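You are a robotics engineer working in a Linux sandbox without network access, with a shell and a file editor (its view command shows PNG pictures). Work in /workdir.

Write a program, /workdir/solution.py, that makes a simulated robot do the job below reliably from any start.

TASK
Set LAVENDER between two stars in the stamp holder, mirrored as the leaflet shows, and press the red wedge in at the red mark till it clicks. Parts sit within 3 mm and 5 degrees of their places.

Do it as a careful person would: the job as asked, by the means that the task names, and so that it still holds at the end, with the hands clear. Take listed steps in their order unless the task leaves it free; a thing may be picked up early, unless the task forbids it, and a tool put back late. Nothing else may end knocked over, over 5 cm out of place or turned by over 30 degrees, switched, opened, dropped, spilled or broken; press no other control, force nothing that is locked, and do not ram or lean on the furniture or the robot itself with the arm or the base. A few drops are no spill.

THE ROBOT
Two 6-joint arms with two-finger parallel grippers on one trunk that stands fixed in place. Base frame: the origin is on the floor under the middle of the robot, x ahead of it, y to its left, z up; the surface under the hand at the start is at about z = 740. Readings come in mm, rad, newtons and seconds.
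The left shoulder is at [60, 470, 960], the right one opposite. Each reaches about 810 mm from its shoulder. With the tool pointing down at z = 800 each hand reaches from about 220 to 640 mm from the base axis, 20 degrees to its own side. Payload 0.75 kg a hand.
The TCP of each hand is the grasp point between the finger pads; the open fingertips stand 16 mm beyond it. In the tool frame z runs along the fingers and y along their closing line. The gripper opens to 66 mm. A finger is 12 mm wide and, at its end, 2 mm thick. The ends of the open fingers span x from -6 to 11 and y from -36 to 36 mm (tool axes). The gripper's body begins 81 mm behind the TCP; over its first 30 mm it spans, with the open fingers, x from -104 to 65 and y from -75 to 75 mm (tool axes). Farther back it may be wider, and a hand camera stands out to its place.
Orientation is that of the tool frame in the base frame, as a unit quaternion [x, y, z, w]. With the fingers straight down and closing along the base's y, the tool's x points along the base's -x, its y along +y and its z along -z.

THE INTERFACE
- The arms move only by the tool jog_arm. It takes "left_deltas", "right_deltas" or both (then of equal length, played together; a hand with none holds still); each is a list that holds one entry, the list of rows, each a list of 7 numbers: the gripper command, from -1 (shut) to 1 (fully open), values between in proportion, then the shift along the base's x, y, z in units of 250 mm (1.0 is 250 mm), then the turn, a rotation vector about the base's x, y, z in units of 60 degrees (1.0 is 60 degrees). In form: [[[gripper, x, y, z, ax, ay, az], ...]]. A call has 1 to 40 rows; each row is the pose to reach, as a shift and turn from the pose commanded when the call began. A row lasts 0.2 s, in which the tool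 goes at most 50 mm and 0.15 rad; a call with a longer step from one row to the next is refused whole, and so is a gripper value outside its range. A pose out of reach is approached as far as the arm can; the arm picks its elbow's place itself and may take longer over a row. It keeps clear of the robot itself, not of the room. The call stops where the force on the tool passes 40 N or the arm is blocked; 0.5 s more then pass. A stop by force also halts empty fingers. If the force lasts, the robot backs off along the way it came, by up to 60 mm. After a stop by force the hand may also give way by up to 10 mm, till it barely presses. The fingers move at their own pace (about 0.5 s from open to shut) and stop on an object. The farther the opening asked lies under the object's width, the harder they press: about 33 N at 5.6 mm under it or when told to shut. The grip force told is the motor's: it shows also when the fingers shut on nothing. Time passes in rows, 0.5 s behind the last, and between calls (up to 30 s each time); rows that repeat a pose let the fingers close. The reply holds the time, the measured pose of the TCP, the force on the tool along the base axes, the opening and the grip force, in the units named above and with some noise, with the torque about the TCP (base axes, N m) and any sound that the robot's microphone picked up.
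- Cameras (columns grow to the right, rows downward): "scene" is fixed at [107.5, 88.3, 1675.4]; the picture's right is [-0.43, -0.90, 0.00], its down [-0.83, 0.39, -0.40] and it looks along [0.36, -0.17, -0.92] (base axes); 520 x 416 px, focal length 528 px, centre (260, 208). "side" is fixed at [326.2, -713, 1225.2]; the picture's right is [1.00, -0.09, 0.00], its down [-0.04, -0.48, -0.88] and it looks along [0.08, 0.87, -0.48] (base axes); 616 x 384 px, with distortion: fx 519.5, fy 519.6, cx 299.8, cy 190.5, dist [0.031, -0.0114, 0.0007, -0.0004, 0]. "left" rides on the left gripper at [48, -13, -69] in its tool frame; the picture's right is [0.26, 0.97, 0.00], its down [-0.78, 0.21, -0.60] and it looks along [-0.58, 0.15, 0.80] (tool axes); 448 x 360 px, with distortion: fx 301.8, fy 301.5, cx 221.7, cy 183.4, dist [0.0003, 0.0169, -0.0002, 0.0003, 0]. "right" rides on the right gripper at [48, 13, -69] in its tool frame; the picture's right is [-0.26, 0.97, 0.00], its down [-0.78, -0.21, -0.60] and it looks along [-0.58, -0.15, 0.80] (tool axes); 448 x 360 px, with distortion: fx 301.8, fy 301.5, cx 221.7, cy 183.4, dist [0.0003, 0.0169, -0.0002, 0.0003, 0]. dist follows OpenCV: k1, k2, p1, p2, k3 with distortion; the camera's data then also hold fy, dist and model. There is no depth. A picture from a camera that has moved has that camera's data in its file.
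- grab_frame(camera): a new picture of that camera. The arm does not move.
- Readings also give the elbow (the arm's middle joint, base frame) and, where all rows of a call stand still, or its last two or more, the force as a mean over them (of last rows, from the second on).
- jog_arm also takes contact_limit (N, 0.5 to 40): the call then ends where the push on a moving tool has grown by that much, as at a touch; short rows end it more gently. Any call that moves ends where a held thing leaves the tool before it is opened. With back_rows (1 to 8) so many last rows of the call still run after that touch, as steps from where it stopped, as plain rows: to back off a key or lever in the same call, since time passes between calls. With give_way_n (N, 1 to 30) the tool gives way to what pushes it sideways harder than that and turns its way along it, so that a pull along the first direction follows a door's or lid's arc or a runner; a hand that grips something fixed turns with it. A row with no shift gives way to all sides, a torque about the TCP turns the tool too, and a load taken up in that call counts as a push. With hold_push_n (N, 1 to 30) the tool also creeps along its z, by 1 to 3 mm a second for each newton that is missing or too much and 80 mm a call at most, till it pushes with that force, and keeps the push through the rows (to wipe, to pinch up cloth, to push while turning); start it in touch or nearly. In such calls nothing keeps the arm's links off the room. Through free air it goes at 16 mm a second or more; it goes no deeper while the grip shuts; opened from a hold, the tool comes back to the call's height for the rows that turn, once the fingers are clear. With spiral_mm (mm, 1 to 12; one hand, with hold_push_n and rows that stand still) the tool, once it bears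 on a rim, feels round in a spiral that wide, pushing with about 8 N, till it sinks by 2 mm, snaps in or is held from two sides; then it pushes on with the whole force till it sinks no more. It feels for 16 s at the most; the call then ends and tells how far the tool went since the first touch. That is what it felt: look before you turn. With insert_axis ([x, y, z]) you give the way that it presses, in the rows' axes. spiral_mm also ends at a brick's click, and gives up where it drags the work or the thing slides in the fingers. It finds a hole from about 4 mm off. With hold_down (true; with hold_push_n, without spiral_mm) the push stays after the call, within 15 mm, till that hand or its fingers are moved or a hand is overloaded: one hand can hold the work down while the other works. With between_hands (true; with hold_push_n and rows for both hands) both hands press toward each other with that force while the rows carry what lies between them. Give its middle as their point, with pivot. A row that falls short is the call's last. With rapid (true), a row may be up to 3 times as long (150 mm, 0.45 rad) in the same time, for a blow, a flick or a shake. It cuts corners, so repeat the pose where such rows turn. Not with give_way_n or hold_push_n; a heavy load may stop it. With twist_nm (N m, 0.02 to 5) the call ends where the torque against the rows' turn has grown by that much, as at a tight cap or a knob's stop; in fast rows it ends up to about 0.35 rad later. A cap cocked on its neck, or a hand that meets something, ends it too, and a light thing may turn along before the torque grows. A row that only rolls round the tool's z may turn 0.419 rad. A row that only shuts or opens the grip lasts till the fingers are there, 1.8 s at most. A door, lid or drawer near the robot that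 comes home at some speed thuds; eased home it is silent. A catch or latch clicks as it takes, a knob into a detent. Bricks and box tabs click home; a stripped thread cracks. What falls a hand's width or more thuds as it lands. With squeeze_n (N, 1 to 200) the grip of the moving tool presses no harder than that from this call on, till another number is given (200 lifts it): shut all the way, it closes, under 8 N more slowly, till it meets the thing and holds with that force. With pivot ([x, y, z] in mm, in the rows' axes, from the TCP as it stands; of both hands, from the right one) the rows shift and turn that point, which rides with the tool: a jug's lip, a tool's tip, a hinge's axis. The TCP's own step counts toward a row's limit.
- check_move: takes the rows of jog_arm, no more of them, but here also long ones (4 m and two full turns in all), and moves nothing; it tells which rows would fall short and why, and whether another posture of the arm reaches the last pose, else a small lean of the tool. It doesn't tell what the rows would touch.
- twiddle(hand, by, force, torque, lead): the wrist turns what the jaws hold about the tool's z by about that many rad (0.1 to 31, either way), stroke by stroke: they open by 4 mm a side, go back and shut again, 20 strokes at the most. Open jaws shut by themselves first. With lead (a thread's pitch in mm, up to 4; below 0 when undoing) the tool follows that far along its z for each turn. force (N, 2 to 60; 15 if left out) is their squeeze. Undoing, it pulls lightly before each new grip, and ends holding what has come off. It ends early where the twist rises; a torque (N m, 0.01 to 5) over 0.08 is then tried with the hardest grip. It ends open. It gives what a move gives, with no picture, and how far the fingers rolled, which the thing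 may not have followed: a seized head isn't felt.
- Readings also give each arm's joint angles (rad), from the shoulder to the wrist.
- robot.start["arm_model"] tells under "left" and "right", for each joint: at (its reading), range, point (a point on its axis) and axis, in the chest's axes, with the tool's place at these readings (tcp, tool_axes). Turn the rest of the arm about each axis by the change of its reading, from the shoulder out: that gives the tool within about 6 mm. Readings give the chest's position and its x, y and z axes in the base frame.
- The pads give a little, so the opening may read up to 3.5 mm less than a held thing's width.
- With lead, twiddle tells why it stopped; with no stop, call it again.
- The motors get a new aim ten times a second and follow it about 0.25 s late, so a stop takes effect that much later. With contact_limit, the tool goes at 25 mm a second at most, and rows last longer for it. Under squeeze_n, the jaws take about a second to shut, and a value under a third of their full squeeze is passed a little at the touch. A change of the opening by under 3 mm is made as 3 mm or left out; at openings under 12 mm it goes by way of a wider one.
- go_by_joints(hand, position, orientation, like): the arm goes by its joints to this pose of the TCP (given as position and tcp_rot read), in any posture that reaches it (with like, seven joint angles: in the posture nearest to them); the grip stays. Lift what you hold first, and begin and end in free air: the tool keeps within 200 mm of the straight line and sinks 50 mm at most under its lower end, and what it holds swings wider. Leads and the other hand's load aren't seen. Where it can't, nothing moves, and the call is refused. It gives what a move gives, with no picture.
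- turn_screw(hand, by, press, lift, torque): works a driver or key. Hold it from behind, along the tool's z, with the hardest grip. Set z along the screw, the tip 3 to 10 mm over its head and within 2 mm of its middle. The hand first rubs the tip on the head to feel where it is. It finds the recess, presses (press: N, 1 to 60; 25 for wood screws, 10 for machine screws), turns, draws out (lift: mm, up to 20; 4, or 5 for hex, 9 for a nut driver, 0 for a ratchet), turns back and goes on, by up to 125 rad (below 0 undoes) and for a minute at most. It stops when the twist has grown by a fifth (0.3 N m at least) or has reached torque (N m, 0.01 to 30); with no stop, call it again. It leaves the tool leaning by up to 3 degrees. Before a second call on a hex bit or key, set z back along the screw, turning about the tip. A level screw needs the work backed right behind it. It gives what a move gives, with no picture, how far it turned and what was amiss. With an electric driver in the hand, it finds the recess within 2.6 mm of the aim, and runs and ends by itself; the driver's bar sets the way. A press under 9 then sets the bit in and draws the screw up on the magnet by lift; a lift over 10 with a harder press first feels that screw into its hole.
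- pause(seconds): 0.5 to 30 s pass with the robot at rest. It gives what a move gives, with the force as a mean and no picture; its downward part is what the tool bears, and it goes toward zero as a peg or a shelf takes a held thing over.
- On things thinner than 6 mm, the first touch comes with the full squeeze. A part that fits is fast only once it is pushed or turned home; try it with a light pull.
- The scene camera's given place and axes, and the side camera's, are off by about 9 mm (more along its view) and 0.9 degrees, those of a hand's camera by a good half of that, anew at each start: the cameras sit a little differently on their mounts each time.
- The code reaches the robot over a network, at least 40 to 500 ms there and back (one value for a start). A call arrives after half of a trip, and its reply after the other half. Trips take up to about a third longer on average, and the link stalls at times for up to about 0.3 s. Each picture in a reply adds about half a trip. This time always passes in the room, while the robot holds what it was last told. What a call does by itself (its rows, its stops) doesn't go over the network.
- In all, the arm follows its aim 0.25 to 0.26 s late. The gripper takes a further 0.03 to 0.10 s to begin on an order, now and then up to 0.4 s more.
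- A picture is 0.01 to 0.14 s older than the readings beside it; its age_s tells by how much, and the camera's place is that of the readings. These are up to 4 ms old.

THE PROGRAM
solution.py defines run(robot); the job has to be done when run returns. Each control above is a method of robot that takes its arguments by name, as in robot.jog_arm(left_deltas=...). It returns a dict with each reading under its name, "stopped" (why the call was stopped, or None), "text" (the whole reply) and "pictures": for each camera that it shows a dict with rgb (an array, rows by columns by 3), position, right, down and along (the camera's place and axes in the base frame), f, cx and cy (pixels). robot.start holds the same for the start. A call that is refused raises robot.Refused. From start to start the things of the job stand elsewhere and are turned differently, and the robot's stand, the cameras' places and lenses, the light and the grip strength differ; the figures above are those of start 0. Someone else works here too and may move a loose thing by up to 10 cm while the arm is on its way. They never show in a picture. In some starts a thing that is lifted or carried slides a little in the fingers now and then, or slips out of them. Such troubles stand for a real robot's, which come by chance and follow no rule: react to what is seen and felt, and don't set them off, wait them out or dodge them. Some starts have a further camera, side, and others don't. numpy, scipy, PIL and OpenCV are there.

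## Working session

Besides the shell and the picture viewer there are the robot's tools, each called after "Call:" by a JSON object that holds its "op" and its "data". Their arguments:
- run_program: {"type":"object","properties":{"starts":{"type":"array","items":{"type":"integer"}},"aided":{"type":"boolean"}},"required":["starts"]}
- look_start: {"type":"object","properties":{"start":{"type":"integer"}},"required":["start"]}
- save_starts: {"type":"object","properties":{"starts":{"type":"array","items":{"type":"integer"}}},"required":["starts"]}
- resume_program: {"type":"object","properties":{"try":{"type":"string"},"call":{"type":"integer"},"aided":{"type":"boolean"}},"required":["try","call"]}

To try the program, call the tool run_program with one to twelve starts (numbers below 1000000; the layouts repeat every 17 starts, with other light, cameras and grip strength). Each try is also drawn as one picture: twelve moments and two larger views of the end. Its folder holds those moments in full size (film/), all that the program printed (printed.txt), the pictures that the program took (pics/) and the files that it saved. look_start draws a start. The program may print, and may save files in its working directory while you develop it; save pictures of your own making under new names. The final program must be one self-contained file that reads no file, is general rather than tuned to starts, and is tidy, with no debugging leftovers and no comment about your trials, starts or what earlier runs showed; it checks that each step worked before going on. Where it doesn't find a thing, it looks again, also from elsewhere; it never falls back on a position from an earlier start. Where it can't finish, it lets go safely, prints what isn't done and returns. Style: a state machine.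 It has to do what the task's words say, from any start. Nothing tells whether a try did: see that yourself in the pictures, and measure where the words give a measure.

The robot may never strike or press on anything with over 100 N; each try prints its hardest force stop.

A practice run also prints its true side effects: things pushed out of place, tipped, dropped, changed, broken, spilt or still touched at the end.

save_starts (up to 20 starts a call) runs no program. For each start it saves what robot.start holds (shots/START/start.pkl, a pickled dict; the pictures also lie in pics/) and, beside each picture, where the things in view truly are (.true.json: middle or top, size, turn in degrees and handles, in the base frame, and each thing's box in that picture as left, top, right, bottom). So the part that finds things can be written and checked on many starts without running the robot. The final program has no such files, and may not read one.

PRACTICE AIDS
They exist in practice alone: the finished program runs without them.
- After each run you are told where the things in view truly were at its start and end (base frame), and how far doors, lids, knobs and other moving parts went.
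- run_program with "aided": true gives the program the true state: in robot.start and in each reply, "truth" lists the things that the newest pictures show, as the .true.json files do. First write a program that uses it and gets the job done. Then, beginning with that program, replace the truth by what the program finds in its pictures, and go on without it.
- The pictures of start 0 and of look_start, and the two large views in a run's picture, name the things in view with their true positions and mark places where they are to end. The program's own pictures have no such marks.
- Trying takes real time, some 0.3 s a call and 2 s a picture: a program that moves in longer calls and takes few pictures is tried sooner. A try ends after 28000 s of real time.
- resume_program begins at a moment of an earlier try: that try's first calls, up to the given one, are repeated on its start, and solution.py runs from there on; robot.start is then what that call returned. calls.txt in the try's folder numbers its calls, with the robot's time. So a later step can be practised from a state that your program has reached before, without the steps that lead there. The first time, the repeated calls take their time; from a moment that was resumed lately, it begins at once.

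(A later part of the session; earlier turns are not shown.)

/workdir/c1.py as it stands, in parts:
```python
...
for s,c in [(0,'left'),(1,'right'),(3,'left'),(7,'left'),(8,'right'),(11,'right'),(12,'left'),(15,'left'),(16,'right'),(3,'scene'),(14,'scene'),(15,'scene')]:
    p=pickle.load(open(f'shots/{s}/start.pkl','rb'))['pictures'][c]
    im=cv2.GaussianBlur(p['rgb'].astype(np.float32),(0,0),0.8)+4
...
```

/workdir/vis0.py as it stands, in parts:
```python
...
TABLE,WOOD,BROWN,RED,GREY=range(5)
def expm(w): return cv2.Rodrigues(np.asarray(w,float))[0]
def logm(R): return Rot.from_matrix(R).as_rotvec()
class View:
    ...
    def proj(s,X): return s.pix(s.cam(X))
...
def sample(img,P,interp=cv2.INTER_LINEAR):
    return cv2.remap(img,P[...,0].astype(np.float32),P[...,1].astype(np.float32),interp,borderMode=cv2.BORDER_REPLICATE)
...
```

```bash
cd /workdir
python3 - <<'E'
from vis0 import *
L=pickle.load(open('runs/008_start10/log.pkl','rb'))
V=[]
for n,k,o in L:
    if 'left_position' in o: last=o
    if n=='grab_frame': V.append((o['pictures'][k['camera']],last,k['camera']))
for h in ('left','right'):
    M=[];
    for p,o,c in V:
        if c==h:
            v=View(p);R=Rot.from_quat(o[h+'_tcp_rot']).as_matrix();M.append(np.r_[(v.t-o[h+'_position'])@R,logm(R.T@v.R)])
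    M=np.array(M);print(h,M.mean(0).round(4),M.std(0).round(4),len(M)); print(expm(M.mean(0)[3:]).T.round(4))
ims=[]
for i in (1,3):
    p,o,c=V[i];print(o['right_width'])
    im=cv2.resize(p['rgb'][60:360,:,::-1],None,fx=2,fy=2,interpolation=cv2.INTER_CUBIC);ims.append((255*(im/255.)**0.55).astype(np.uint8))
cv2.imwrite('v/a.png',np.hstack(ims))
E
```

```text
left [ 47.278  -12.5462 -69.9328  -0.544   -0.4195   1.2652] [0.5751 0.4792 0.2247 0.0012 0.0013 0.0007] 16
[[ 2.548e-01  9.670e-01  3.000e-04]
 [-7.756e-01  2.045e-01 -5.972e-01]
 [-5.775e-01  1.520e-01  8.021e-01]]
right [ 47.9221  12.5495 -70.3587  -0.4477  -0.5842   1.7588] [2.100e-01 2.308e-01 1.771e-01 2.000e-04 7.000e-04 9.000e-04] 4
[[-0.2562  0.9666  0.0013]
 [-0.7753 -0.2047 -0.5975]
 [-0.5773 -0.1541  0.8019]]
66.1
42.9
```

View /workdir/v/a.png

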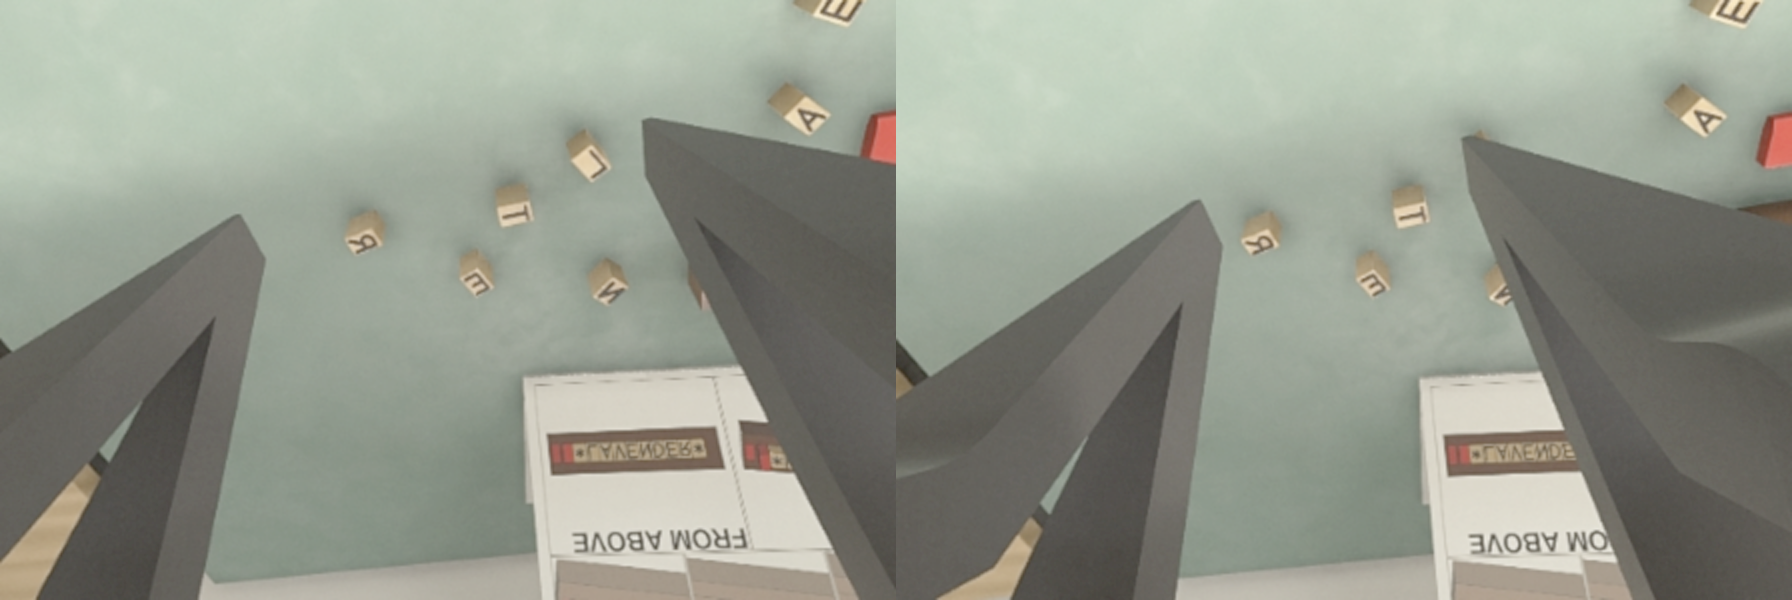

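```bash
cd /workdir; cat > fg.py <<'E'
from vis0 import *
from scipy.optimize import least_squares
np.set_printoptions(precision=3,suppress=True,linewidth=190)
D=[]
for s in range(17):
    d=pickle.load(open(f'shots/{s}/start.pkl','rb'))
    for h in('left','right'): D.append(((s,h),d['pictures'][h],d,h))
for s,run,n0 in((10,'runs/008_start10',8),(0,'runs/003_start0',99)):
    k0=0
    for n,k,o in pickle.load(open(run+'/log.pkl','rb')):
        if 'left_position' in o: last=o
        if n=='grab_frame' and k['camera']!='scene':
            h=k['camera'];k0+=1
            if 15<last[h+'_width']<60 and k0<=n0: D.append(((s,h),o['pictures'][h],last,h))
M=[]
for key,p,o,h in D:
    v=View(p);R=Rot.from_quat(o[h+'_tcp_rot']).as_matrix();S=np.diag([1,-1,1]) if h=='right' else np.eye(3);C=np.diag([-1,1,1]) if h=='right' else np.eye(3)
    M.append(np.r_[(v.t-o[h+'_position'])@R@S,logm(S@R.T@v.R@C),o[h+'_width']])
M=np.array(M);print(M[:34].mean(0),M[:34].std(0));print(M[34:,[0,1,2,6]].T)
Rm=expm(M[:34].mean(0)[3:6]);tm=M[:34,:3].mean(0);print(repr(Rm.T.round(5).tolist()),tm)
# finger lines in frame of +y finger (y from the pad): points at two z
lines=np.array([[[6,2,16],[18,15,-20]],[[6,0,16],[-6,0,16]],[[-6,0,16],[-20,3,-25]]],float)
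keys=sorted({d[0] for d in D});mount={k:np.zeros(6) for k in keys};V=[View(d[1]) for d in D]
def camof(h,x):
    S=np.diag([1,-1,1]) if h=='right' else np.eye(3);C=np.diag([-1,1,1]) if h=='right' else np.eye(3)
    return expm(x[3:])@S@Rm@C,S@tm+x[:3]
def pts(l,w,sg,tt):
    X=l[0]+tt[:,None]*(l[1]-l[0]);X[:,1]=sg*(X[:,1]+w/2);return X
TT=[np.linspace(.08,1,24),np.linspace(.15,.85,10),np.linspace(.06,1,24)]
def meas(v,w,reach):
    out=[]
    Ls=cv2.GaussianBlur(v.rgb.mean(2),(0,0),.6)
    for sg in(1,-1):
        ctr=v.proj(np.array([0,sg*(w/2+3),4.]))
        for li,l in enumerate(lines):
            P=v.proj(pts(l,w,sg,TT[li]));t=P[-1]-P[0];t/=np.linalg.norm(t);N=np.array([t[1],-t[0]]);N*=np.sign((P[0]-ctr)@N)
            S=np.arange(-reach-2,reach+2.01,.5);Q=P[:,None]+S[None,:,None]*N
            F=sample(Ls,Q);G=(F[:,8:]+F[:,7:-1]-F[:,:-8]-F[:,1:-7])/2;lab=sample(v.lab,Q,cv2.INTER_NEAREST)
            G2=F[:,6:-2]-F[:,2:-6]
            sc=G2*((sample(v.lab,Q+3*N,cv2.INTER_NEAREST)[:,4:-4]==TABLE)|(F[:,8:]>1.15*v.L0))*(F[:,:-8]<0.8*v.L0);sc[:,[0,-1]]=0
            j=sc.argmax(1);i=np.arange(len(j));ok=(sc[i,j]>15)&(P>4).all(1)&(P<[v.w-5,v.h-5]).all(1);i,j=i[ok],j[ok]
            a,m,c=G2[i,j-1],G2[i,j],G2[i,j+1];off=S[4:-4][j]+np.clip(.25*(a-c)/(a-2*m+c-1e-9),-.5,.5)
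            out.append((sg,li,TT[li][i],P[i]+off[:,None]*N,N))
    return out
def res1(v,h,x,w,ms,lines):
    v.R,v.t=camof(h,x)
    return np.concatenate([(v.proj(pts(lines[li],w,sg,tt))-P)@N for sg,li,tt,P,N in ms])
l0=lines.copy()
for reach in (40,25,12,6,3,2):
    MS=[]
    for v,(key,p,o,h) in zip(V,D):
        v.R,v.t=camof(h,mount[key]);MS.append(meas(v,o[h+'_width'],reach))
    for it in range(3):
        n=18+6*len(keys);H=np.zeros((n,n));g=np.zeros(n);R=[]
        for v,ms,(key,p,o,h) in zip(V,MS,D):
            f=lambda z:res1(v,h,mount[key]+z[18:],o[h+'_width'],ms,lines+z[:18].reshape(3,2,3))
            r=f(np.zeros(24));J=np.array([(f(e*1e-4)-r)/1e-4 for e in np.eye(24)]).T
            w=1/(1+(r/(reach*.2))**2)**2/(reach*.3)**2;k=18+6*keys.index(key);ix=np.r_[0:18,k:k+6]
            H[np.ix_(ix,ix)]+=J.T@(J*w[:,None]);g[ix]+=J.T@(w*r);R.append(r)
        pw=np.r_[np.ones(18)/(4 if reach<20 else 1),np.tile(1/np.array([2.5,2.5,2.5,.007,.007,.007])**2,len(keys))]
        x=-np.linalg.solve(H+np.diag(pw),g+pw*np.r_[(lines-l0).ravel(),np.concatenate([mount[k] for k in keys])])
        lines+=x[:18].reshape(3,2,3)
        for i,k in enumerate(keys): mount[k]+=x[18+6*i:24+6*i]
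    print(reach,np.median(abs(np.concatenate(R))),len(np.concatenate(R))/len(D))
print(lines.round(2).tolist());m=np.array(list(mount.values()));m[:,3:]*=57.3;print(m.mean(0),m.std(0))
for k in[(0,'right'),(0,'left'),(5,'right'),(5,'left')]: print(k,mount[k]*[1,1,1,57.3,57.3,57.3])
print([round(float(np.median(abs(r))),2) for r in R])
pickle.dump((lines,mount),open('fg.pkl','wb'))
ims=[]
for i in(0,7,36,39):
    v=V[i];key,p,o,h=D[i];v.R,v.t=camof(h,mount[key]);im=cv2.resize(p['rgb'][...,::-1],None,fx=1,fy=1)
    for sg in(1,-1):
        for l in lines: a,b=v.proj(pts(l,o[h+'_width'],sg,np.array([0,1.])));cv2.line(im,tuple((a*16).astype(int)),tuple((b*16).astype(int)),(0,0,255),1,cv2.LINE_AA,4)
    ims.append(im)
cv2.imwrite('v/a.png',np.hstack(ims))
E
python3 fg.py
```

```text
[ 47.735 -12.668 -70.28   -0.544  -0.419   1.264  65.971] [0.406 0.456 0.264 0.001 0.001 0.001 0.057]
[[ 47.002  48.212  47.042  47.981  47.901  47.947  47.791]
 [-12.706 -12.514 -12.606 -12.868 -12.722 -12.737 -12.523]
 [-70.241 -70.466 -70.147 -70.402 -70.572 -70.557 -70.568]
 [ 42.9    42.9    22.     22.     43.     33.     22.1  ]]
[[0.25631, 0.96659, 0.00041], [-0.77545, 0.20588, -0.5969], [-0.57704, 0.15267, 0.80232]] [ 47.735 -12.668 -70.28 ]
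40 1.7601629957754115 102.1951219512195
25 0.5557621737418079 100.34146341463415
12 0.22175776387716345 96.46341463414635
6 0.1341257067224289 93.6829268292683
3 0.09212295787591974 93.02439024390245
2 0.07922165228257877 92.17073170731707
[[[7.43, 1.62, 16.89], [15.0, 17.05, -19.75]], [[5.91, 0.01, 15.77], [-6.05, -0.05, 15.51]], [[-2.37, 0.01, 14.86], [-17.03, 4.07, -26.42]]]
[-0.225 -0.123  0.098 -0.011 -0.005  0.078] [3.378 2.065 3.999 0.244 0.222 0.298]
(0, 'right') [-2.726 -0.599 -0.103  0.353 -0.138  0.421]
(0, 'left') [-1.249  0.847  1.018 -0.131  0.232 -0.755]
(5, 'right') [ 3.634 -2.847  4.499 -0.384  0.022  0.001]
(5, 'left') [ 2.218  0.841 -0.628  0.297 -0.2   -0.021]
[0.05, 0.12, 0.06, 0.07, 0.12, 0.05, 0.06, 0.07, 0.06, 0.05, 0.08, 0.07, 0.19, 0.05, 0.06, 0.05, 0.07, 0.41, 0.11, 0.07, 0.12, 0.09, 0.92, 0.05, 0.07, 0.12, 0.1, 0.05, 0.07, 0.07, 0.08, 0.07, 0.06, 0.07, 0.12, 0.13, 0.14, 0.13, 0.07, 0.08, 0.17]
```

View /workdir/v/a.png

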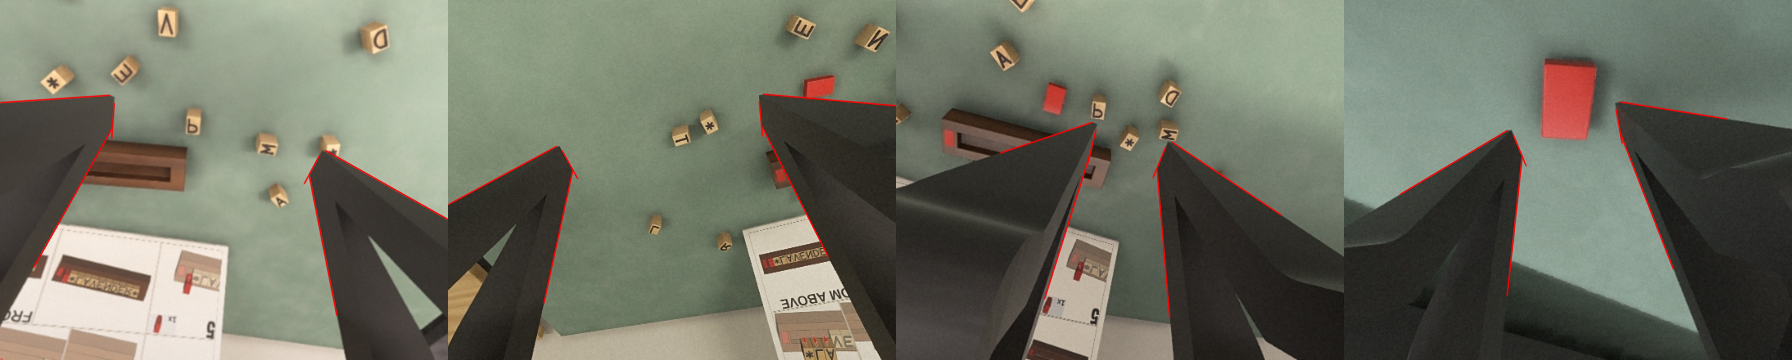

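```bash
cd /workdir && ls -la && cat devlib.py && cat mk.sh
```

```text
total 136
drwxr-xr-x  7 agent agent 4096 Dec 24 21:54 .
drwxr-xr-x 22 root  root  4096 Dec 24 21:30 ..
-rw-r--r--  1 agent agent 3971 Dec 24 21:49 ba0.py
-rw-r--r--  1 agent agent 1311 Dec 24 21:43 c1.py
-rw-r--r--  1 agent agent 3813 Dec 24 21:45 devlib.py
-rw-r--r--  1 agent agent 1163 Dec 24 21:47 dry.py
-rw-r--r--  1 agent agent 1104 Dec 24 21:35 e1.py
-rw-r--r--  1 agent agent  841 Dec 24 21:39 e2.py
-rw-r--r--  1 agent agent 1402 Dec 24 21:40 e3.py
-rw-r--r--  1 agent agent 1091 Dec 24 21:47 e4.py
-rw-r--r--  1 agent agent 1087 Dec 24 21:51 e5.py
-rw-r--r--  1 agent agent 3169 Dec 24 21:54 fg.pkl
-rw-r--r--  1 agent agent 4466 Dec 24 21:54 fg.py
-rw-r--r--  1 agent agent 1251 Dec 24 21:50 fr.py
-rw-r--r--  1 agent agent  676 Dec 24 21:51 fr2.py
-rw-r--r--  1 agent agent  980 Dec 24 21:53 fr3.py
-rw-r--r--  1 agent agent 1238 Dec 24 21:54 fr4.py
-rw-r--r--  1 agent agent 1196 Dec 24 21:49 g1.py
-rw-r--r--  1 agent agent  676 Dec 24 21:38 k0.py
-rw-r--r--  1 agent agent 2683 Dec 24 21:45 km.py
-rw-r--r--  1 agent agent  528 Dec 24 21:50 km_chain.py
-rwxr-xr-x  1 agent agent   43 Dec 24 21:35 mk.sh
drwxr-xr-x  2 agent agent 4096 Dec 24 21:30 pics
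drwxr-xr-x 12 agent agent 4096 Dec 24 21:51 runs
-rw-r--r--  1 agent agent  592 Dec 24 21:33 sheet.py
drwxr-xr-x 19 agent agent 4096 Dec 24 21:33 shots
-rw-r--r--  1 agent agent 4900 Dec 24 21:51 solution.py
drwxr-xr-x  3 agent agent 4096 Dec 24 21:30 start0
drwxr-xr-x  2 agent agent 4096 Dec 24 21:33 v
-rw-r--r--  1 agent agent 6244 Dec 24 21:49 vis0.py
import numpy as np, pickle, math, time
from scipy.spatial.transform import Rotation as Rot
def down(yaw_deg, pitch_deg=0):
    # yaw 0: tool x along -x
    R0=np.array([[-1,0,0],[0,1,0],[0,0,-1.]])
    return Rot.from_euler('z',yaw_deg,degrees=True).as_matrix()@R0@Rot.from_euler('y',pitch_deg,degrees=True).as_matrix()
class Dev:
    verbose=False
    def __init__(s,robot):
        s.r=robot; s.last=robot.start; s.log=[('start',{},robot.start)]; s.grip={'left':1.,'right':1.}
    def call(s,name,**k):
        t=time.time()
        o=getattr(s.r,name)(**k)
        s.log.append((name,k,o))
        if 'left_position' in o: s.last=o
        return o
    def pose(s,h):
        return np.array(s.last[h+'_position'],float),Rot.from_quat(s.last[h+'_tcp_rot']).as_matrix()
    def jog(s,h,dp,dr=(0,0,0),grip=None,speed=30,hold=1,**k):
        dp=np.array(dp,float);dr=np.array(dr,float)
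        if grip is not None: s.grip[h]=grip
        n=int(max(1,math.ceil(np.linalg.norm(dp)/speed),math.ceil(np.linalg.norm(dr)/0.14)))
        rows=[[s.grip[h]]+list(dp*min(1,(i+1)/n)/250)+list(dr*min(1,(i+1)/n)/(math.pi/3)) for i in range(n+hold)]
        return s.call('jog_arm',**{h+'_deltas':[[[float(x) for x in r] for r in rows]]},**k)
    def goto(s,h,p,R,it=2,**k):
        for i in range(it):
            p0,R0=s.pose(h)
            o=s.jog(h,np.array(p)-p0,Rot.from_matrix(R@R0.T).as_rotvec(),**k)
            p1,R1=s.pose(h)
            print('goto',h,np.round(p,1),'err',np.round(p1-p,1),np.round(np.degrees(Rot.from_matrix(R1@R.T).as_rotvec()),2),'F',o[h+'_wrist_force'],o['stopped'],'t',o['clock'],list(o.get('pictures',{})))
        return o
    def pic(s,c): return s.call('grab_frame',camera=c)
    def save(s): pickle.dump(s.log,open('log.pkl','wb'))
SH={'left':np.array([60,470,960.]),'right':np.array([60,-470,960.])}
def Rz(a): c,s=np.cos(a),np.sin(a); return np.array([[c,-s,0],[s,c,0],[0,0,1.]])
def Ry(a): c,s=np.cos(a),np.sin(a); return np.array([[c,0,s],[0,1.,0],[-s,0,c]])
def Rx(a): c,s=np.cos(a),np.sin(a); return np.array([[1.,0,0],[0,c,-s],[0,s,c]])
def ik(h,p,R):
    w=np.array(p)-199.75*R[:,2]-SH[h]
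    a0=math.atan2(w[1],w[0]); r=math.hypot(w[0],w[1]); D=math.hypot(r,w[2])
    L1=math.hypot(59.55,300);L2=300;off=math.atan2(59.55,300)
    c=(D*D-L1*L1-L2*L2)/(2*L1*L2)
    if c>1: return None,D
    e=math.acos(c)
    q1=math.atan2(r,w[2])-math.atan2(L2*math.sin(e),L1+L2*math.cos(e))-off
    q3=e+off
    M=(Rz(a0)@Ry(q1+q3)).T@R
    q5=math.acos(np.clip(M[2,2],-1,1)); a4=math.atan2(M[1,2],M[0,2]); a6=math.atan2(M[2,1],-M[2,0])
    return np.array([a0,q1,q3,a4,q5,a6]),D
def fk(h,q):
    R1=Rz(q[0])@Ry(q[1]); R2=R1@Ry(q[2]); R=R2@Rz(q[3])@Ry(q[4])@Rz(q[5])
    return SH[h]+R1@[59.55,0,300]+R2@[0,0,300.]+199.75*R[:,2],R
def getq(o,h):
    q=np.array(o[h+'_joint angles'])[[0,1,3,4,5,6]]
    return q*([-1,1,1,-1,1,-1] if h=='left' else 1)
def jgo(d,h,p,R,grip=None,hold=2):
    # joint-space interpolation
    q1,D=ik(h,p,R); assert q1 is not None and abs(q1[5])<3.0,(D,q1)
    q0=getq(d.last,h); p0,R0=d.pose(h); pf,Rf=fk(h,q0)
    if grip is not None: d.grip[h]=grip
    for n in range(1,39):
        P=[fk(h,q0+(q1-q0)*i/n) for i in range(n+1)]
        if all(np.linalg.norm(a[0]-b[0])<40 and Rot.from_matrix(a[1]@b[1].T).magnitude()<0.135 for a,b in zip(P,P[1:])): break
    rows=[]
    for i,(pp,RR) in enumerate(P[1:]+[P[-1]]*hold):
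        s=min(1,(i+1)/n); pp=pf+(np.array(p)-pf)*s
        rows.append([d.grip[h]]+[float(x) for x in list((pp-pf)/250)+list(Rot.from_matrix(RR@Rf.T).as_rotvec()/(math.pi/3))])
    o=d.call('jog_arm',**{h+'_deltas':[rows]})
    p1,R1=d.pose(h)
    if d.verbose: print('jgo',h,np.round(p),'D',round(D),'err',np.round(p1-p,1),'dq',np.round(np.degrees(getq(o,h)-q1),2),o['stopped'],[l for l in o['text'].split('\n') if 'reach' in l])
    return o
#!/bin/bash
cat devlib.py $1 > solution.py
```

```bash
cd /workdir && cat vis0.py && cat km_chain.py && cat km.py && cat fg.py
```

```text
import numpy as np, cv2, math, pickle
from scipy.spatial.transform import Rotation as Rot
from devlib import Rz,Ry,Rx,fk,ik,getq,SH
TABLE,WOOD,BROWN,RED,GREY=range(5)
def expm(w): return cv2.Rodrigues(np.asarray(w,float))[0]
def logm(R): return Rot.from_matrix(R).as_rotvec()
class View:
    def __init__(s,pic):
        s.rgb=pic['rgb'].astype(np.float32); s.h,s.w=s.rgb.shape[:2]
        U,_,Vt=np.linalg.svd(np.column_stack([pic['right'],pic['down'],pic['along']]))
        s.R=U@Vt; s.t=np.array(pic['position'],float); s.R0,s.t0=s.R.copy(),s.t.copy()
        s.f=np.array([pic['f'],pic.get('fy',pic['f'])]); s.c=np.array([pic['cx'],pic['cy']],float)
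        s.k=np.array(pic.get('dist',np.zeros(5)),float)
        im=cv2.GaussianBlur(s.rgb,(0,0),0.8)+4
        u=np.log(im[...,0]/im[...,1]);v=np.log(im[...,2]/im[...,1]);L=im.mean(2)
        g=(u<0)&(v<0)&(L>45)&(u+v<-0.15)
        s.L0=np.median(L[g]); s.u=u-np.median(u[g]); s.v=v-np.median(v[g]); s.L=L/s.L0
        u,v=s.u,s.v
        lab=np.full(u.shape,GREY,np.uint8)
        lab[(u<0.09)&(abs(v)<0.07)&(s.L>0.33)]=TABLE
        warm=(u-v>0.24)&(u>0.12)
        lab[warm]=WOOD
        lab[warm&(u+0.7*v>0.23)]=BROWN
        lab[(u+1.2*v>0.62)]=RED
        s.lab=lab
        r,g,b=s.rgb.transpose(2,0,1)*(130/s.L0)
        s.feat=np.dstack([(r+2*g+b)/4,2*(r-g),1.2*(g-b)]).astype(np.float32)
    def cam(s,X): return (X-s.t)@s.R
    def pix(s,C):
        x=C[...,:2]/np.maximum(C[...,2:],1); r2=(x*x).sum(-1,keepdims=True); r2=np.minimum(r2,2)
        k1,k2,p1,p2,k3=s.k
        xy=x[...,:1]*x[...,1:]
        d=x*(1+r2*(k1+r2*(k2+r2*k3)))+np.concatenate([2*p1*xy+p2*(r2+2*x[...,:1]**2),p1*(r2+2*x[...,1:]**2)+2*p2*xy],-1)
        return d*s.f+s.c
    def proj(s,X): return s.pix(s.cam(X))
    def ray(s,px):
        px=np.atleast_2d(px).astype(float); x=(px-s.c)/s.f
        for _ in range(4): x=x+(px-s.pix(np.c_[x,np.ones(len(x))]))/s.f
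        return np.c_[x,np.ones(len(x))]@s.R.T
    def onplane(s,px,z):
        r=s.ray(px); return s.t+r*((z-s.t[2])/r[:,2:])
def sample(img,P,interp=cv2.INTER_LINEAR):
    return cv2.remap(img,P[...,0].astype(np.float32),P[...,1].astype(np.float32),interp,borderMode=cv2.BORDER_REPLICATE)
def box_edges(half,c=(0,0,0)):
    E=[]
    for a in range(3):
        b,cc=(a+1)%3,(a+2)%3
        for sb in(-1,1):
            for sc in(-1,1):
                m=np.zeros(3);m[b]=sb*half[b];m[cc]=sc*half[cc]
                d=np.eye(3)[a]*half[a]
                E.append((m-d+c,m+d+c,np.eye(3)[b]*sb,np.eye(3)[cc]*sc))
    return E
class Body:
    def __init__(s,name,half,mat,R,t):
        s.name=name;s.half=np.array(half,float);s.mat=mat;s.R=R;s.t=np.array(t,float)
def hits(b,o,X):
    o=(o-b.t)@b.R; d=(X-b.t)@b.R-o
    with np.errstate(all='ignore'):
        t1=(-b.half-1-o)/d;t2=(b.half+1-o)/d
    lo=np.minimum(t1,t2).max(1);hi=np.maximum(t1,t2).min(1)
    return (lo<hi)&(lo<1)&(hi>0)
def measure(v,b,others,reach,step=2.5,creases=True):
    o=(v.t-b.t)@b.R; X=[];T=[];K=[];IN=[];NN=[]
    for p0,p1,n1,n2 in box_edges(b.half):
        f1=(o-p0)@n1/np.linalg.norm(o-p0);f2=(o-p0)@n2/np.linalg.norm(o-p0)
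        if max(f1,f2)<=0: continue
        sil=min(f1,f2)<=0
        if not sil and (not creases or min(f1,f2)<0.12): continue
        a,c=v.cam(np.array([p0,p1])@b.R.T+b.t)
        if min(a[2],c[2])<15: 
            n=60
        else: n=int(min(np.linalg.norm(v.pix(a)-v.pix(c))/step,90))
        if n<3: continue
        tt=np.linspace(0,1,n+2)[1:-1]
        X.append(p0+tt[:,None]*(p1-p0));T.append(np.tile((p1-p0)/np.linalg.norm(p1-p0),(n,1)));K+= [sil]*n
        IN.append(np.tile(-(n1+n2),(n,1)) if not sil else np.tile(-(n2 if f1>f2 else n1),(n,1)))
        NN.append(np.tile(n1+n2,(n,1)))
    if not X: return None
    X=np.vstack(X);T=np.vstack(T);K=np.array(K);IN=np.vstack(IN);NN=np.vstack(NN)
    W=X@b.R.T+b.t;P=v.proj(W);t=v.proj(W+0.1*T@b.R.T)-P;t/=np.linalg.norm(t,axis=1,keepdims=True)+1e-9
    N=np.c_[t[:,1],-t[:,0]];N*=-np.sign(((v.proj(W+0.1*IN@b.R.T)-P)*N).sum(1))[:,None]
    ok=(v.cam(W)[:,2]>20)&(P>3).all(1)&(P[:,0]<v.w-4)&(P[:,1]<v.h-4)
    for c in others:
        if c is not b: ok&=~hits(c,v.t,W)
    X,P,N,t,K,NN=X[ok],P[ok],N[ok],t[ok],K[ok],NN[ok]
    if len(X)<3: return None
    S=np.arange(-reach-3,reach+3.01,0.5)
    Q=P[:,None]+S[None,:,None]*N[:,None]
    F=sum(sample(v.feat,Q+k*t[:,None]) for k in(-1,0,1))/3
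    lab=sample(v.lab,Q,cv2.INTER_NEAREST)
    G=np.linalg.norm(F[:,8:-4]+F[:,7:-5]-F[:,4:-8]-F[:,5:-7],axis=2)/3
    li,lo=lab[:,1:-11],lab[:,11:-1]
    good=(li==b.mat)&np.where(K[:,None],(lo==TABLE),lo==b.mat)
    Sm=S[6:-6]
    pk=np.zeros_like(good);pk[:,1:-1]=(G[:,1:-1]>=G[:,:-2])&(G[:,1:-1]>G[:,2:])
    sc=G*(good&pk)*np.exp(-0.5*(Sm/reach)**2)
    j=sc.argmax(1);i=np.arange(len(j));ok=sc[i,j]>np.where(K,6,4)
    i,j=i[ok],j[ok]
    a,m,c=G[i,j-1],G[i,j],G[i,j+1]
    off=Sm[j]+0.25*(a-c)/(a-2*m+c-1e-9)
    return dict(X=X[i],N=N[i],P=P[i]+off[:,None]*N[i],w=np.minimum(m/20,1)*np.where(K[i],1,0.6),K=K[i],NN=NN[i],n=len(X))
def jac(v,b,m):
    W=m['X']@b.R.T+b.t;C=v.cam(W);r=((v.pix(C)-m['P'])*m['N']).sum(1)
    g=m['N']*v.f/C[:,2:];g=np.c_[g,-(g*C[:,:2]).sum(1)/C[:,2]]@v.R.T
    return r,g,W
def draw(v,bodies,sc=2,ms=()):
    im=cv2.resize(v.rgb[...,::-1].astype(np.uint8),None,fx=sc,fy=sc,interpolation=cv2.INTER_CUBIC)
    f=lambda p:tuple(int(x) for x in np.clip((p+0.5)*sc-0.5,-5000,5000)*16)
    for b in bodies:
        o=(v.t-b.t)@b.R
        for p0,p1,n1,n2 in box_edges(b.half):
            if max((o-p0)@n1,(o-p0)@n2)<=0: continue
            W=np.linspace(p0,p1,6)@b.R.T+b.t
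            if v.cam(W)[:,2].min()<15: continue
            P=v.proj(W)
            for a,c in zip(P,P[1:]): cv2.line(im,f(a),f(c),(255,255,0),1,cv2.LINE_AA,4)
    for m in ms:
        if m is not None:
            for p in m['P']: cv2.circle(im,f(p),12,(255,0,255),-1,cv2.LINE_AA,4)
    return im
def truth_bodies(T):
    B=[]
    for t in T:
        n=t['name']
        if 'leaflet' in n: continue
        R=Rz(math.radians(t['yaw'])); h=np.array(t['size'])/2
        if t['tilt']==90: R=R@Ry(math.pi/2)
        c=np.array(t['centre'])
        if 'block' in n: h[2]=13;c[2]-=1
        B.append(Body(n,h,BROWN if 'holder' in n else RED if 'wedge' in n else WOOD,R,c))
    return B
from vis0 import *
def chain(h,q):
    R0=Rz(q[0]);R1=R0@Ry(q[1]);R2=R1@Ry(q[2]);R3=R2@Rz(q[3]);R4=R3@Ry(q[4]);R5=R4@Rz(q[5])
    s=SH[h];e=s+R1@[59.55,0,300];w=e+R2@[0,0,300.];p=w+199.75*R5[:,2]
    return np.array([R0[:,2],R0[:,1],R0[:,1],R2[:,2],R3[:,1],R5[:,2]]),np.array([s,s,e,w,w,w]),p,R5
def tau(h,q):
    A,P,p,Rt=chain(h,q)
    ms=[(0.8,(P[1]+P[2])/2),(1.0,(P[2]+P[3])/2),(0.9,P[3]+Rt[:,2]*90)]
    return np.array([sum(m*np.cross(x-P[j],[0,0,-9.81])@A[j] for m,x in ms[k:])/1000 for j,k in enumerate([0,0,1,2,2,2])])
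from vis0 import *
from scipy.optimize import least_squares
np.set_printoptions(precision=2,suppress=True,linewidth=190)
def chain(h,q):
    R0=Rz(q[0]);R1=R0@Ry(q[1]);R2=R1@Ry(q[2]);R3=R2@Rz(q[3]);R4=R3@Ry(q[4]);R5=R4@Rz(q[5])
    s=SH[h];e=s+R1@[59.55,0,300];w=e+R2@[0,0,300.];p=w+199.75*R5[:,2]
    return np.array([R0[:,2],R0[:,1],R0[:,1],R2[:,2],R3[:,1],R5[:,2]]),np.array([s,s,e,w,w,w]),p,R5
def cols(v,kind):
    q=getq(v.o,v.hand);A,P,p,Rt=chain(v.hand,q);c=v.t0
    J=np.c_[np.cross(A,c-P),A].T
    ms=[(0.8,(P[1]+P[2])/2),(1.0,(P[2]+P[3])/2),(0.9,P[3]+Rt[:,2]*90)]
    tau=np.array([sum(m*np.cross(x-P[j],[0,0,-9.81])@A[j] for m,x in ms[k:])/1000 for j,k in enumerate([0,0,1,2,2,2])])
    C=[];sd=[]
    def add(c,s): C.append(c);sd.append(s)
    for j in range(6): add(J[:,j],0.04)
    for a in Rt.T: add(np.r_[a,0,0,0],4)
    for a in Rt.T: add(np.r_[0,0,0,a],0.01)
    add(np.r_[0,0,1,0,0,0],2)
    if 'g' in kind:
        for j in range(1,5): add(J[:,j]*tau[j],0.02)
    if 's' in kind:
        for j in range(6): add(J[:,j]*(q[j]-[0.8*np.sign(-SH[v.hand][1]),.5,1.4,0,1.2,0][j]),0.02)
    if 'h' in kind:
        for j in range(6): add(J[:,j]*np.sin(q[j]),0.01);add(J[:,j]*np.cos(q[j]),0.01)
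    if 'b' in kind:
        for a in np.eye(3): add(np.r_[a,0,0,0],5);add(np.r_[np.cross(a,c-P[0]),a],0.01)
    if 't' in kind:
        for a in np.eye(3): add(np.r_[np.cross(a,c-p),a],0.03)
    if 'l' in kind:
        for a in (P[2]-P[1],P[3]-P[2]): add(np.r_[a,0,0,0],0.01)
    return np.array(C).T,np.array(sd),p-c
for run in ('runs/005_start0','runs/005_start5'):
  views,B=pickle.load(open(run+'/ba.pkl','rb'))
  for h in ('right','left'):
    V=[v for v in views if v.hand==h and v.npts>150][:16]
    for kind in ('','g','gb','gt','gs','gh','gbl','gbsl','gbhl','gbtshl'):
        A=[];y=[];Ms=[]
        for v in V:
            C,sd,d=cols(v,kind)
            M=np.eye(6);M[:3,3:]=-np.array([[0,-d[2],d[1]],[d[2],0,-d[0]],[-d[1],d[0],0]])
            W=np.linalg.cholesky(np.linalg.inv(v.cov+np.diag([.2,.2,.2,.001,.001,.001])**2)).T
            e=np.r_[v.t-v.t0,logm(v.R@v.R0.T)]
            A.append(W@C*sd);y.append(W@e);Ms.append((M,C*sd,e))
        def sol(ix):
            a=np.vstack([A[i] for i in ix]);b=np.concatenate([y[i] for i in ix]);return np.linalg.solve(a.T@a+np.eye(len(sd)),a.T@b)
        x=sol(range(len(V)))
        r=np.array([M@(C@sol([k for k in range(len(V)) if k!=i])-e) for i,(M,C,e) in enumerate(Ms)])
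        print(run[-1],h,kind.ljust(7),'LOO rms mm',np.sqrt((r[:,:3]**2).mean(0)),'deg',np.degrees(np.sqrt((r[:,3:]**2).mean(0))), (np.degrees((x*sd)[:6]),(x*sd)[6:9],np.degrees((x*sd)[9:12]),np.degrees((x*sd)[13:17])) if kind=='g' else '')
from vis0 import *
from scipy.optimize import least_squares
np.set_printoptions(precision=3,suppress=True,linewidth=190)
D=[]
for s in range(17):
    d=pickle.load(open(f'shots/{s}/start.pkl','rb'))
    for h in('left','right'): D.append(((s,h),d['pictures'][h],d,h))
for s,run,n0 in((10,'runs/008_start10',8),(0,'runs/003_start0',99)):
    k0=0
    for n,k,o in pickle.load(open(run+'/log.pkl','rb')):
        if 'left_position' in o: last=o
        if n=='grab_frame' and k['camera']!='scene':
            h=k['camera'];k0+=1
            if 15<last[h+'_width']<60 and k0<=n0: D.append(((s,h),o['pictures'][h],last,h))
M=[]
for key,p,o,h in D:
    v=View(p);R=Rot.from_quat(o[h+'_tcp_rot']).as_matrix();S=np.diag([1,-1,1]) if h=='right' else np.eye(3);C=np.diag([-1,1,1]) if h=='right' else np.eye(3)
    M.append(np.r_[(v.t-o[h+'_position'])@R@S,logm(S@R.T@v.R@C),o[h+'_width']])
M=np.array(M);print(M[:34].mean(0),M[:34].std(0));print(M[34:,[0,1,2,6]].T)
Rm=expm(M[:34].mean(0)[3:6]);tm=M[:34,:3].mean(0);print(repr(Rm.T.round(5).tolist()),tm)
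# finger lines in frame of +y finger (y from the pad): points at two z
lines=np.array([[[6,2,16],[18,15,-20]],[[6,0,16],[-6,0,16]],[[-6,0,16],[-20,3,-25]]],float)
keys=sorted({d[0] for d in D});mount={k:np.zeros(6) for k in keys};V=[View(d[1]) for d in D]
def camof(h,x):
    S=np.diag([1,-1,1]) if h=='right' else np.eye(3);C=np.diag([-1,1,1]) if h=='right' else np.eye(3)
    return expm(x[3:])@S@Rm@C,S@tm+x[:3]
def pts(l,w,sg,tt):
    X=l[0]+tt[:,None]*(l[1]-l[0]);X[:,1]=sg*(X[:,1]+w/2);return X
TT=[np.linspace(.08,1,24),np.linspace(.15,.85,10),np.linspace(.06,1,24)]
def meas(v,w,reach):
    out=[]
    Ls=cv2.GaussianBlur(v.rgb.mean(2),(0,0),.6)
    for sg in(1,-1):
        ctr=v.proj(np.array([0,sg*(w/2+3),4.]))
        for li,l in enumerate(lines):
            P=v.proj(pts(l,w,sg,TT[li]));t=P[-1]-P[0];t/=np.linalg.norm(t);N=np.array([t[1],-t[0]]);N*=np.sign((P[0]-ctr)@N)
            S=np.arange(-reach-2,reach+2.01,.5);Q=P[:,None]+S[None,:,None]*N
            F=sample(Ls,Q);G=(F[:,8:]+F[:,7:-1]-F[:,:-8]-F[:,1:-7])/2;lab=sample(v.lab,Q,cv2.INTER_NEAREST)
            G2=F[:,6:-2]-F[:,2:-6]
            sc=G2*((sample(v.lab,Q+3*N,cv2.INTER_NEAREST)[:,4:-4]==TABLE)|(F[:,8:]>1.15*v.L0))*(F[:,:-8]<0.8*v.L0);sc[:,[0,-1]]=0
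            j=sc.argmax(1);i=np.arange(len(j));ok=(sc[i,j]>15)&(P>4).all(1)&(P<[v.w-5,v.h-5]).all(1);i,j=i[ok],j[ok]
            a,m,c=G2[i,j-1],G2[i,j],G2[i,j+1];off=S[4:-4][j]+np.clip(.25*(a-c)/(a-2*m+c-1e-9),-.5,.5)
            out.append((sg,li,TT[li][i],P[i]+off[:,None]*N,N))
    return out
def res1(v,h,x,w,ms,lines):
    v.R,v.t=camof(h,x)
    return np.concatenate([(v.proj(pts(lines[li],w,sg,tt))-P)@N for sg,li,tt,P,N in ms])
l0=lines.copy()
for reach in (40,25,12,6,3,2):
    MS=[]
    for v,(key,p,o,h) in zip(V,D):
        v.R,v.t=camof(h,mount[key]);MS.append(meas(v,o[h+'_width'],reach))
    for it in range(3):
        n=18+6*len(keys);H=np.zeros((n,n));g=np.zeros(n);R=[]
        for v,ms,(key,p,o,h) in zip(V,MS,D):
            f=lambda z:res1(v,h,mount[key]+z[18:],o[h+'_width'],ms,lines+z[:18].reshape(3,2,3))
            r=f(np.zeros(24));J=np.array([(f(e*1e-4)-r)/1e-4 for e in np.eye(24)]).T
            w=1/(1+(r/(reach*.2))**2)**2/(reach*.3)**2;k=18+6*keys.index(key);ix=np.r_[0:18,k:k+6]
            H[np.ix_(ix,ix)]+=J.T@(J*w[:,None]);g[ix]+=J.T@(w*r);R.append(r)
        pw=np.r_[np.ones(18)/(4 if reach<20 else 1),np.tile(1/np.array([2.5,2.5,2.5,.007,.007,.007])**2,len(keys))]
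        x=-np.linalg.solve(H+np.diag(pw),g+pw*np.r_[(lines-l0).ravel(),np.concatenate([mount[k] for k in keys])])
        lines+=x[:18].reshape(3,2,3)
        for i,k in enumerate(keys): mount[k]+=x[18+6*i:24+6*i]
    print(reach,np.median(abs(np.concatenate(R))),len(np.concatenate(R))/len(D))
print(lines.round(2).tolist());m=np.array(list(mount.values()));m[:,3:]*=57.3;print(m.mean(0),m.std(0))
for k in[(0,'right'),(0,'left'),(5,'right'),(5,'left')]: print(k,mount[k]*[1,1,1,57.3,57.3,57.3])
print([round(float(np.median(abs(r))),2) for r in R])
pickle.dump((lines,mount),open('fg.pkl','wb'))
ims=[]
for i in(0,7,36,39):
    v=V[i];key,p,o,h=D[i];v.R,v.t=camof(h,mount[key]);im=cv2.resize(p['rgb'][...,::-1],None,fx=1,fy=1)
    for sg in(1,-1):
        for l in lines: a,b=v.proj(pts(l,o[h+'_width'],sg,np.array([0,1.])));cv2.line(im,tuple((a*16).astype(int)),tuple((b*16).astype(int)),(0,0,255),1,cv2.LINE_AA,4)
    ims.append(im)
cv2.imwrite('v/a.png',np.hstack(ims))
```

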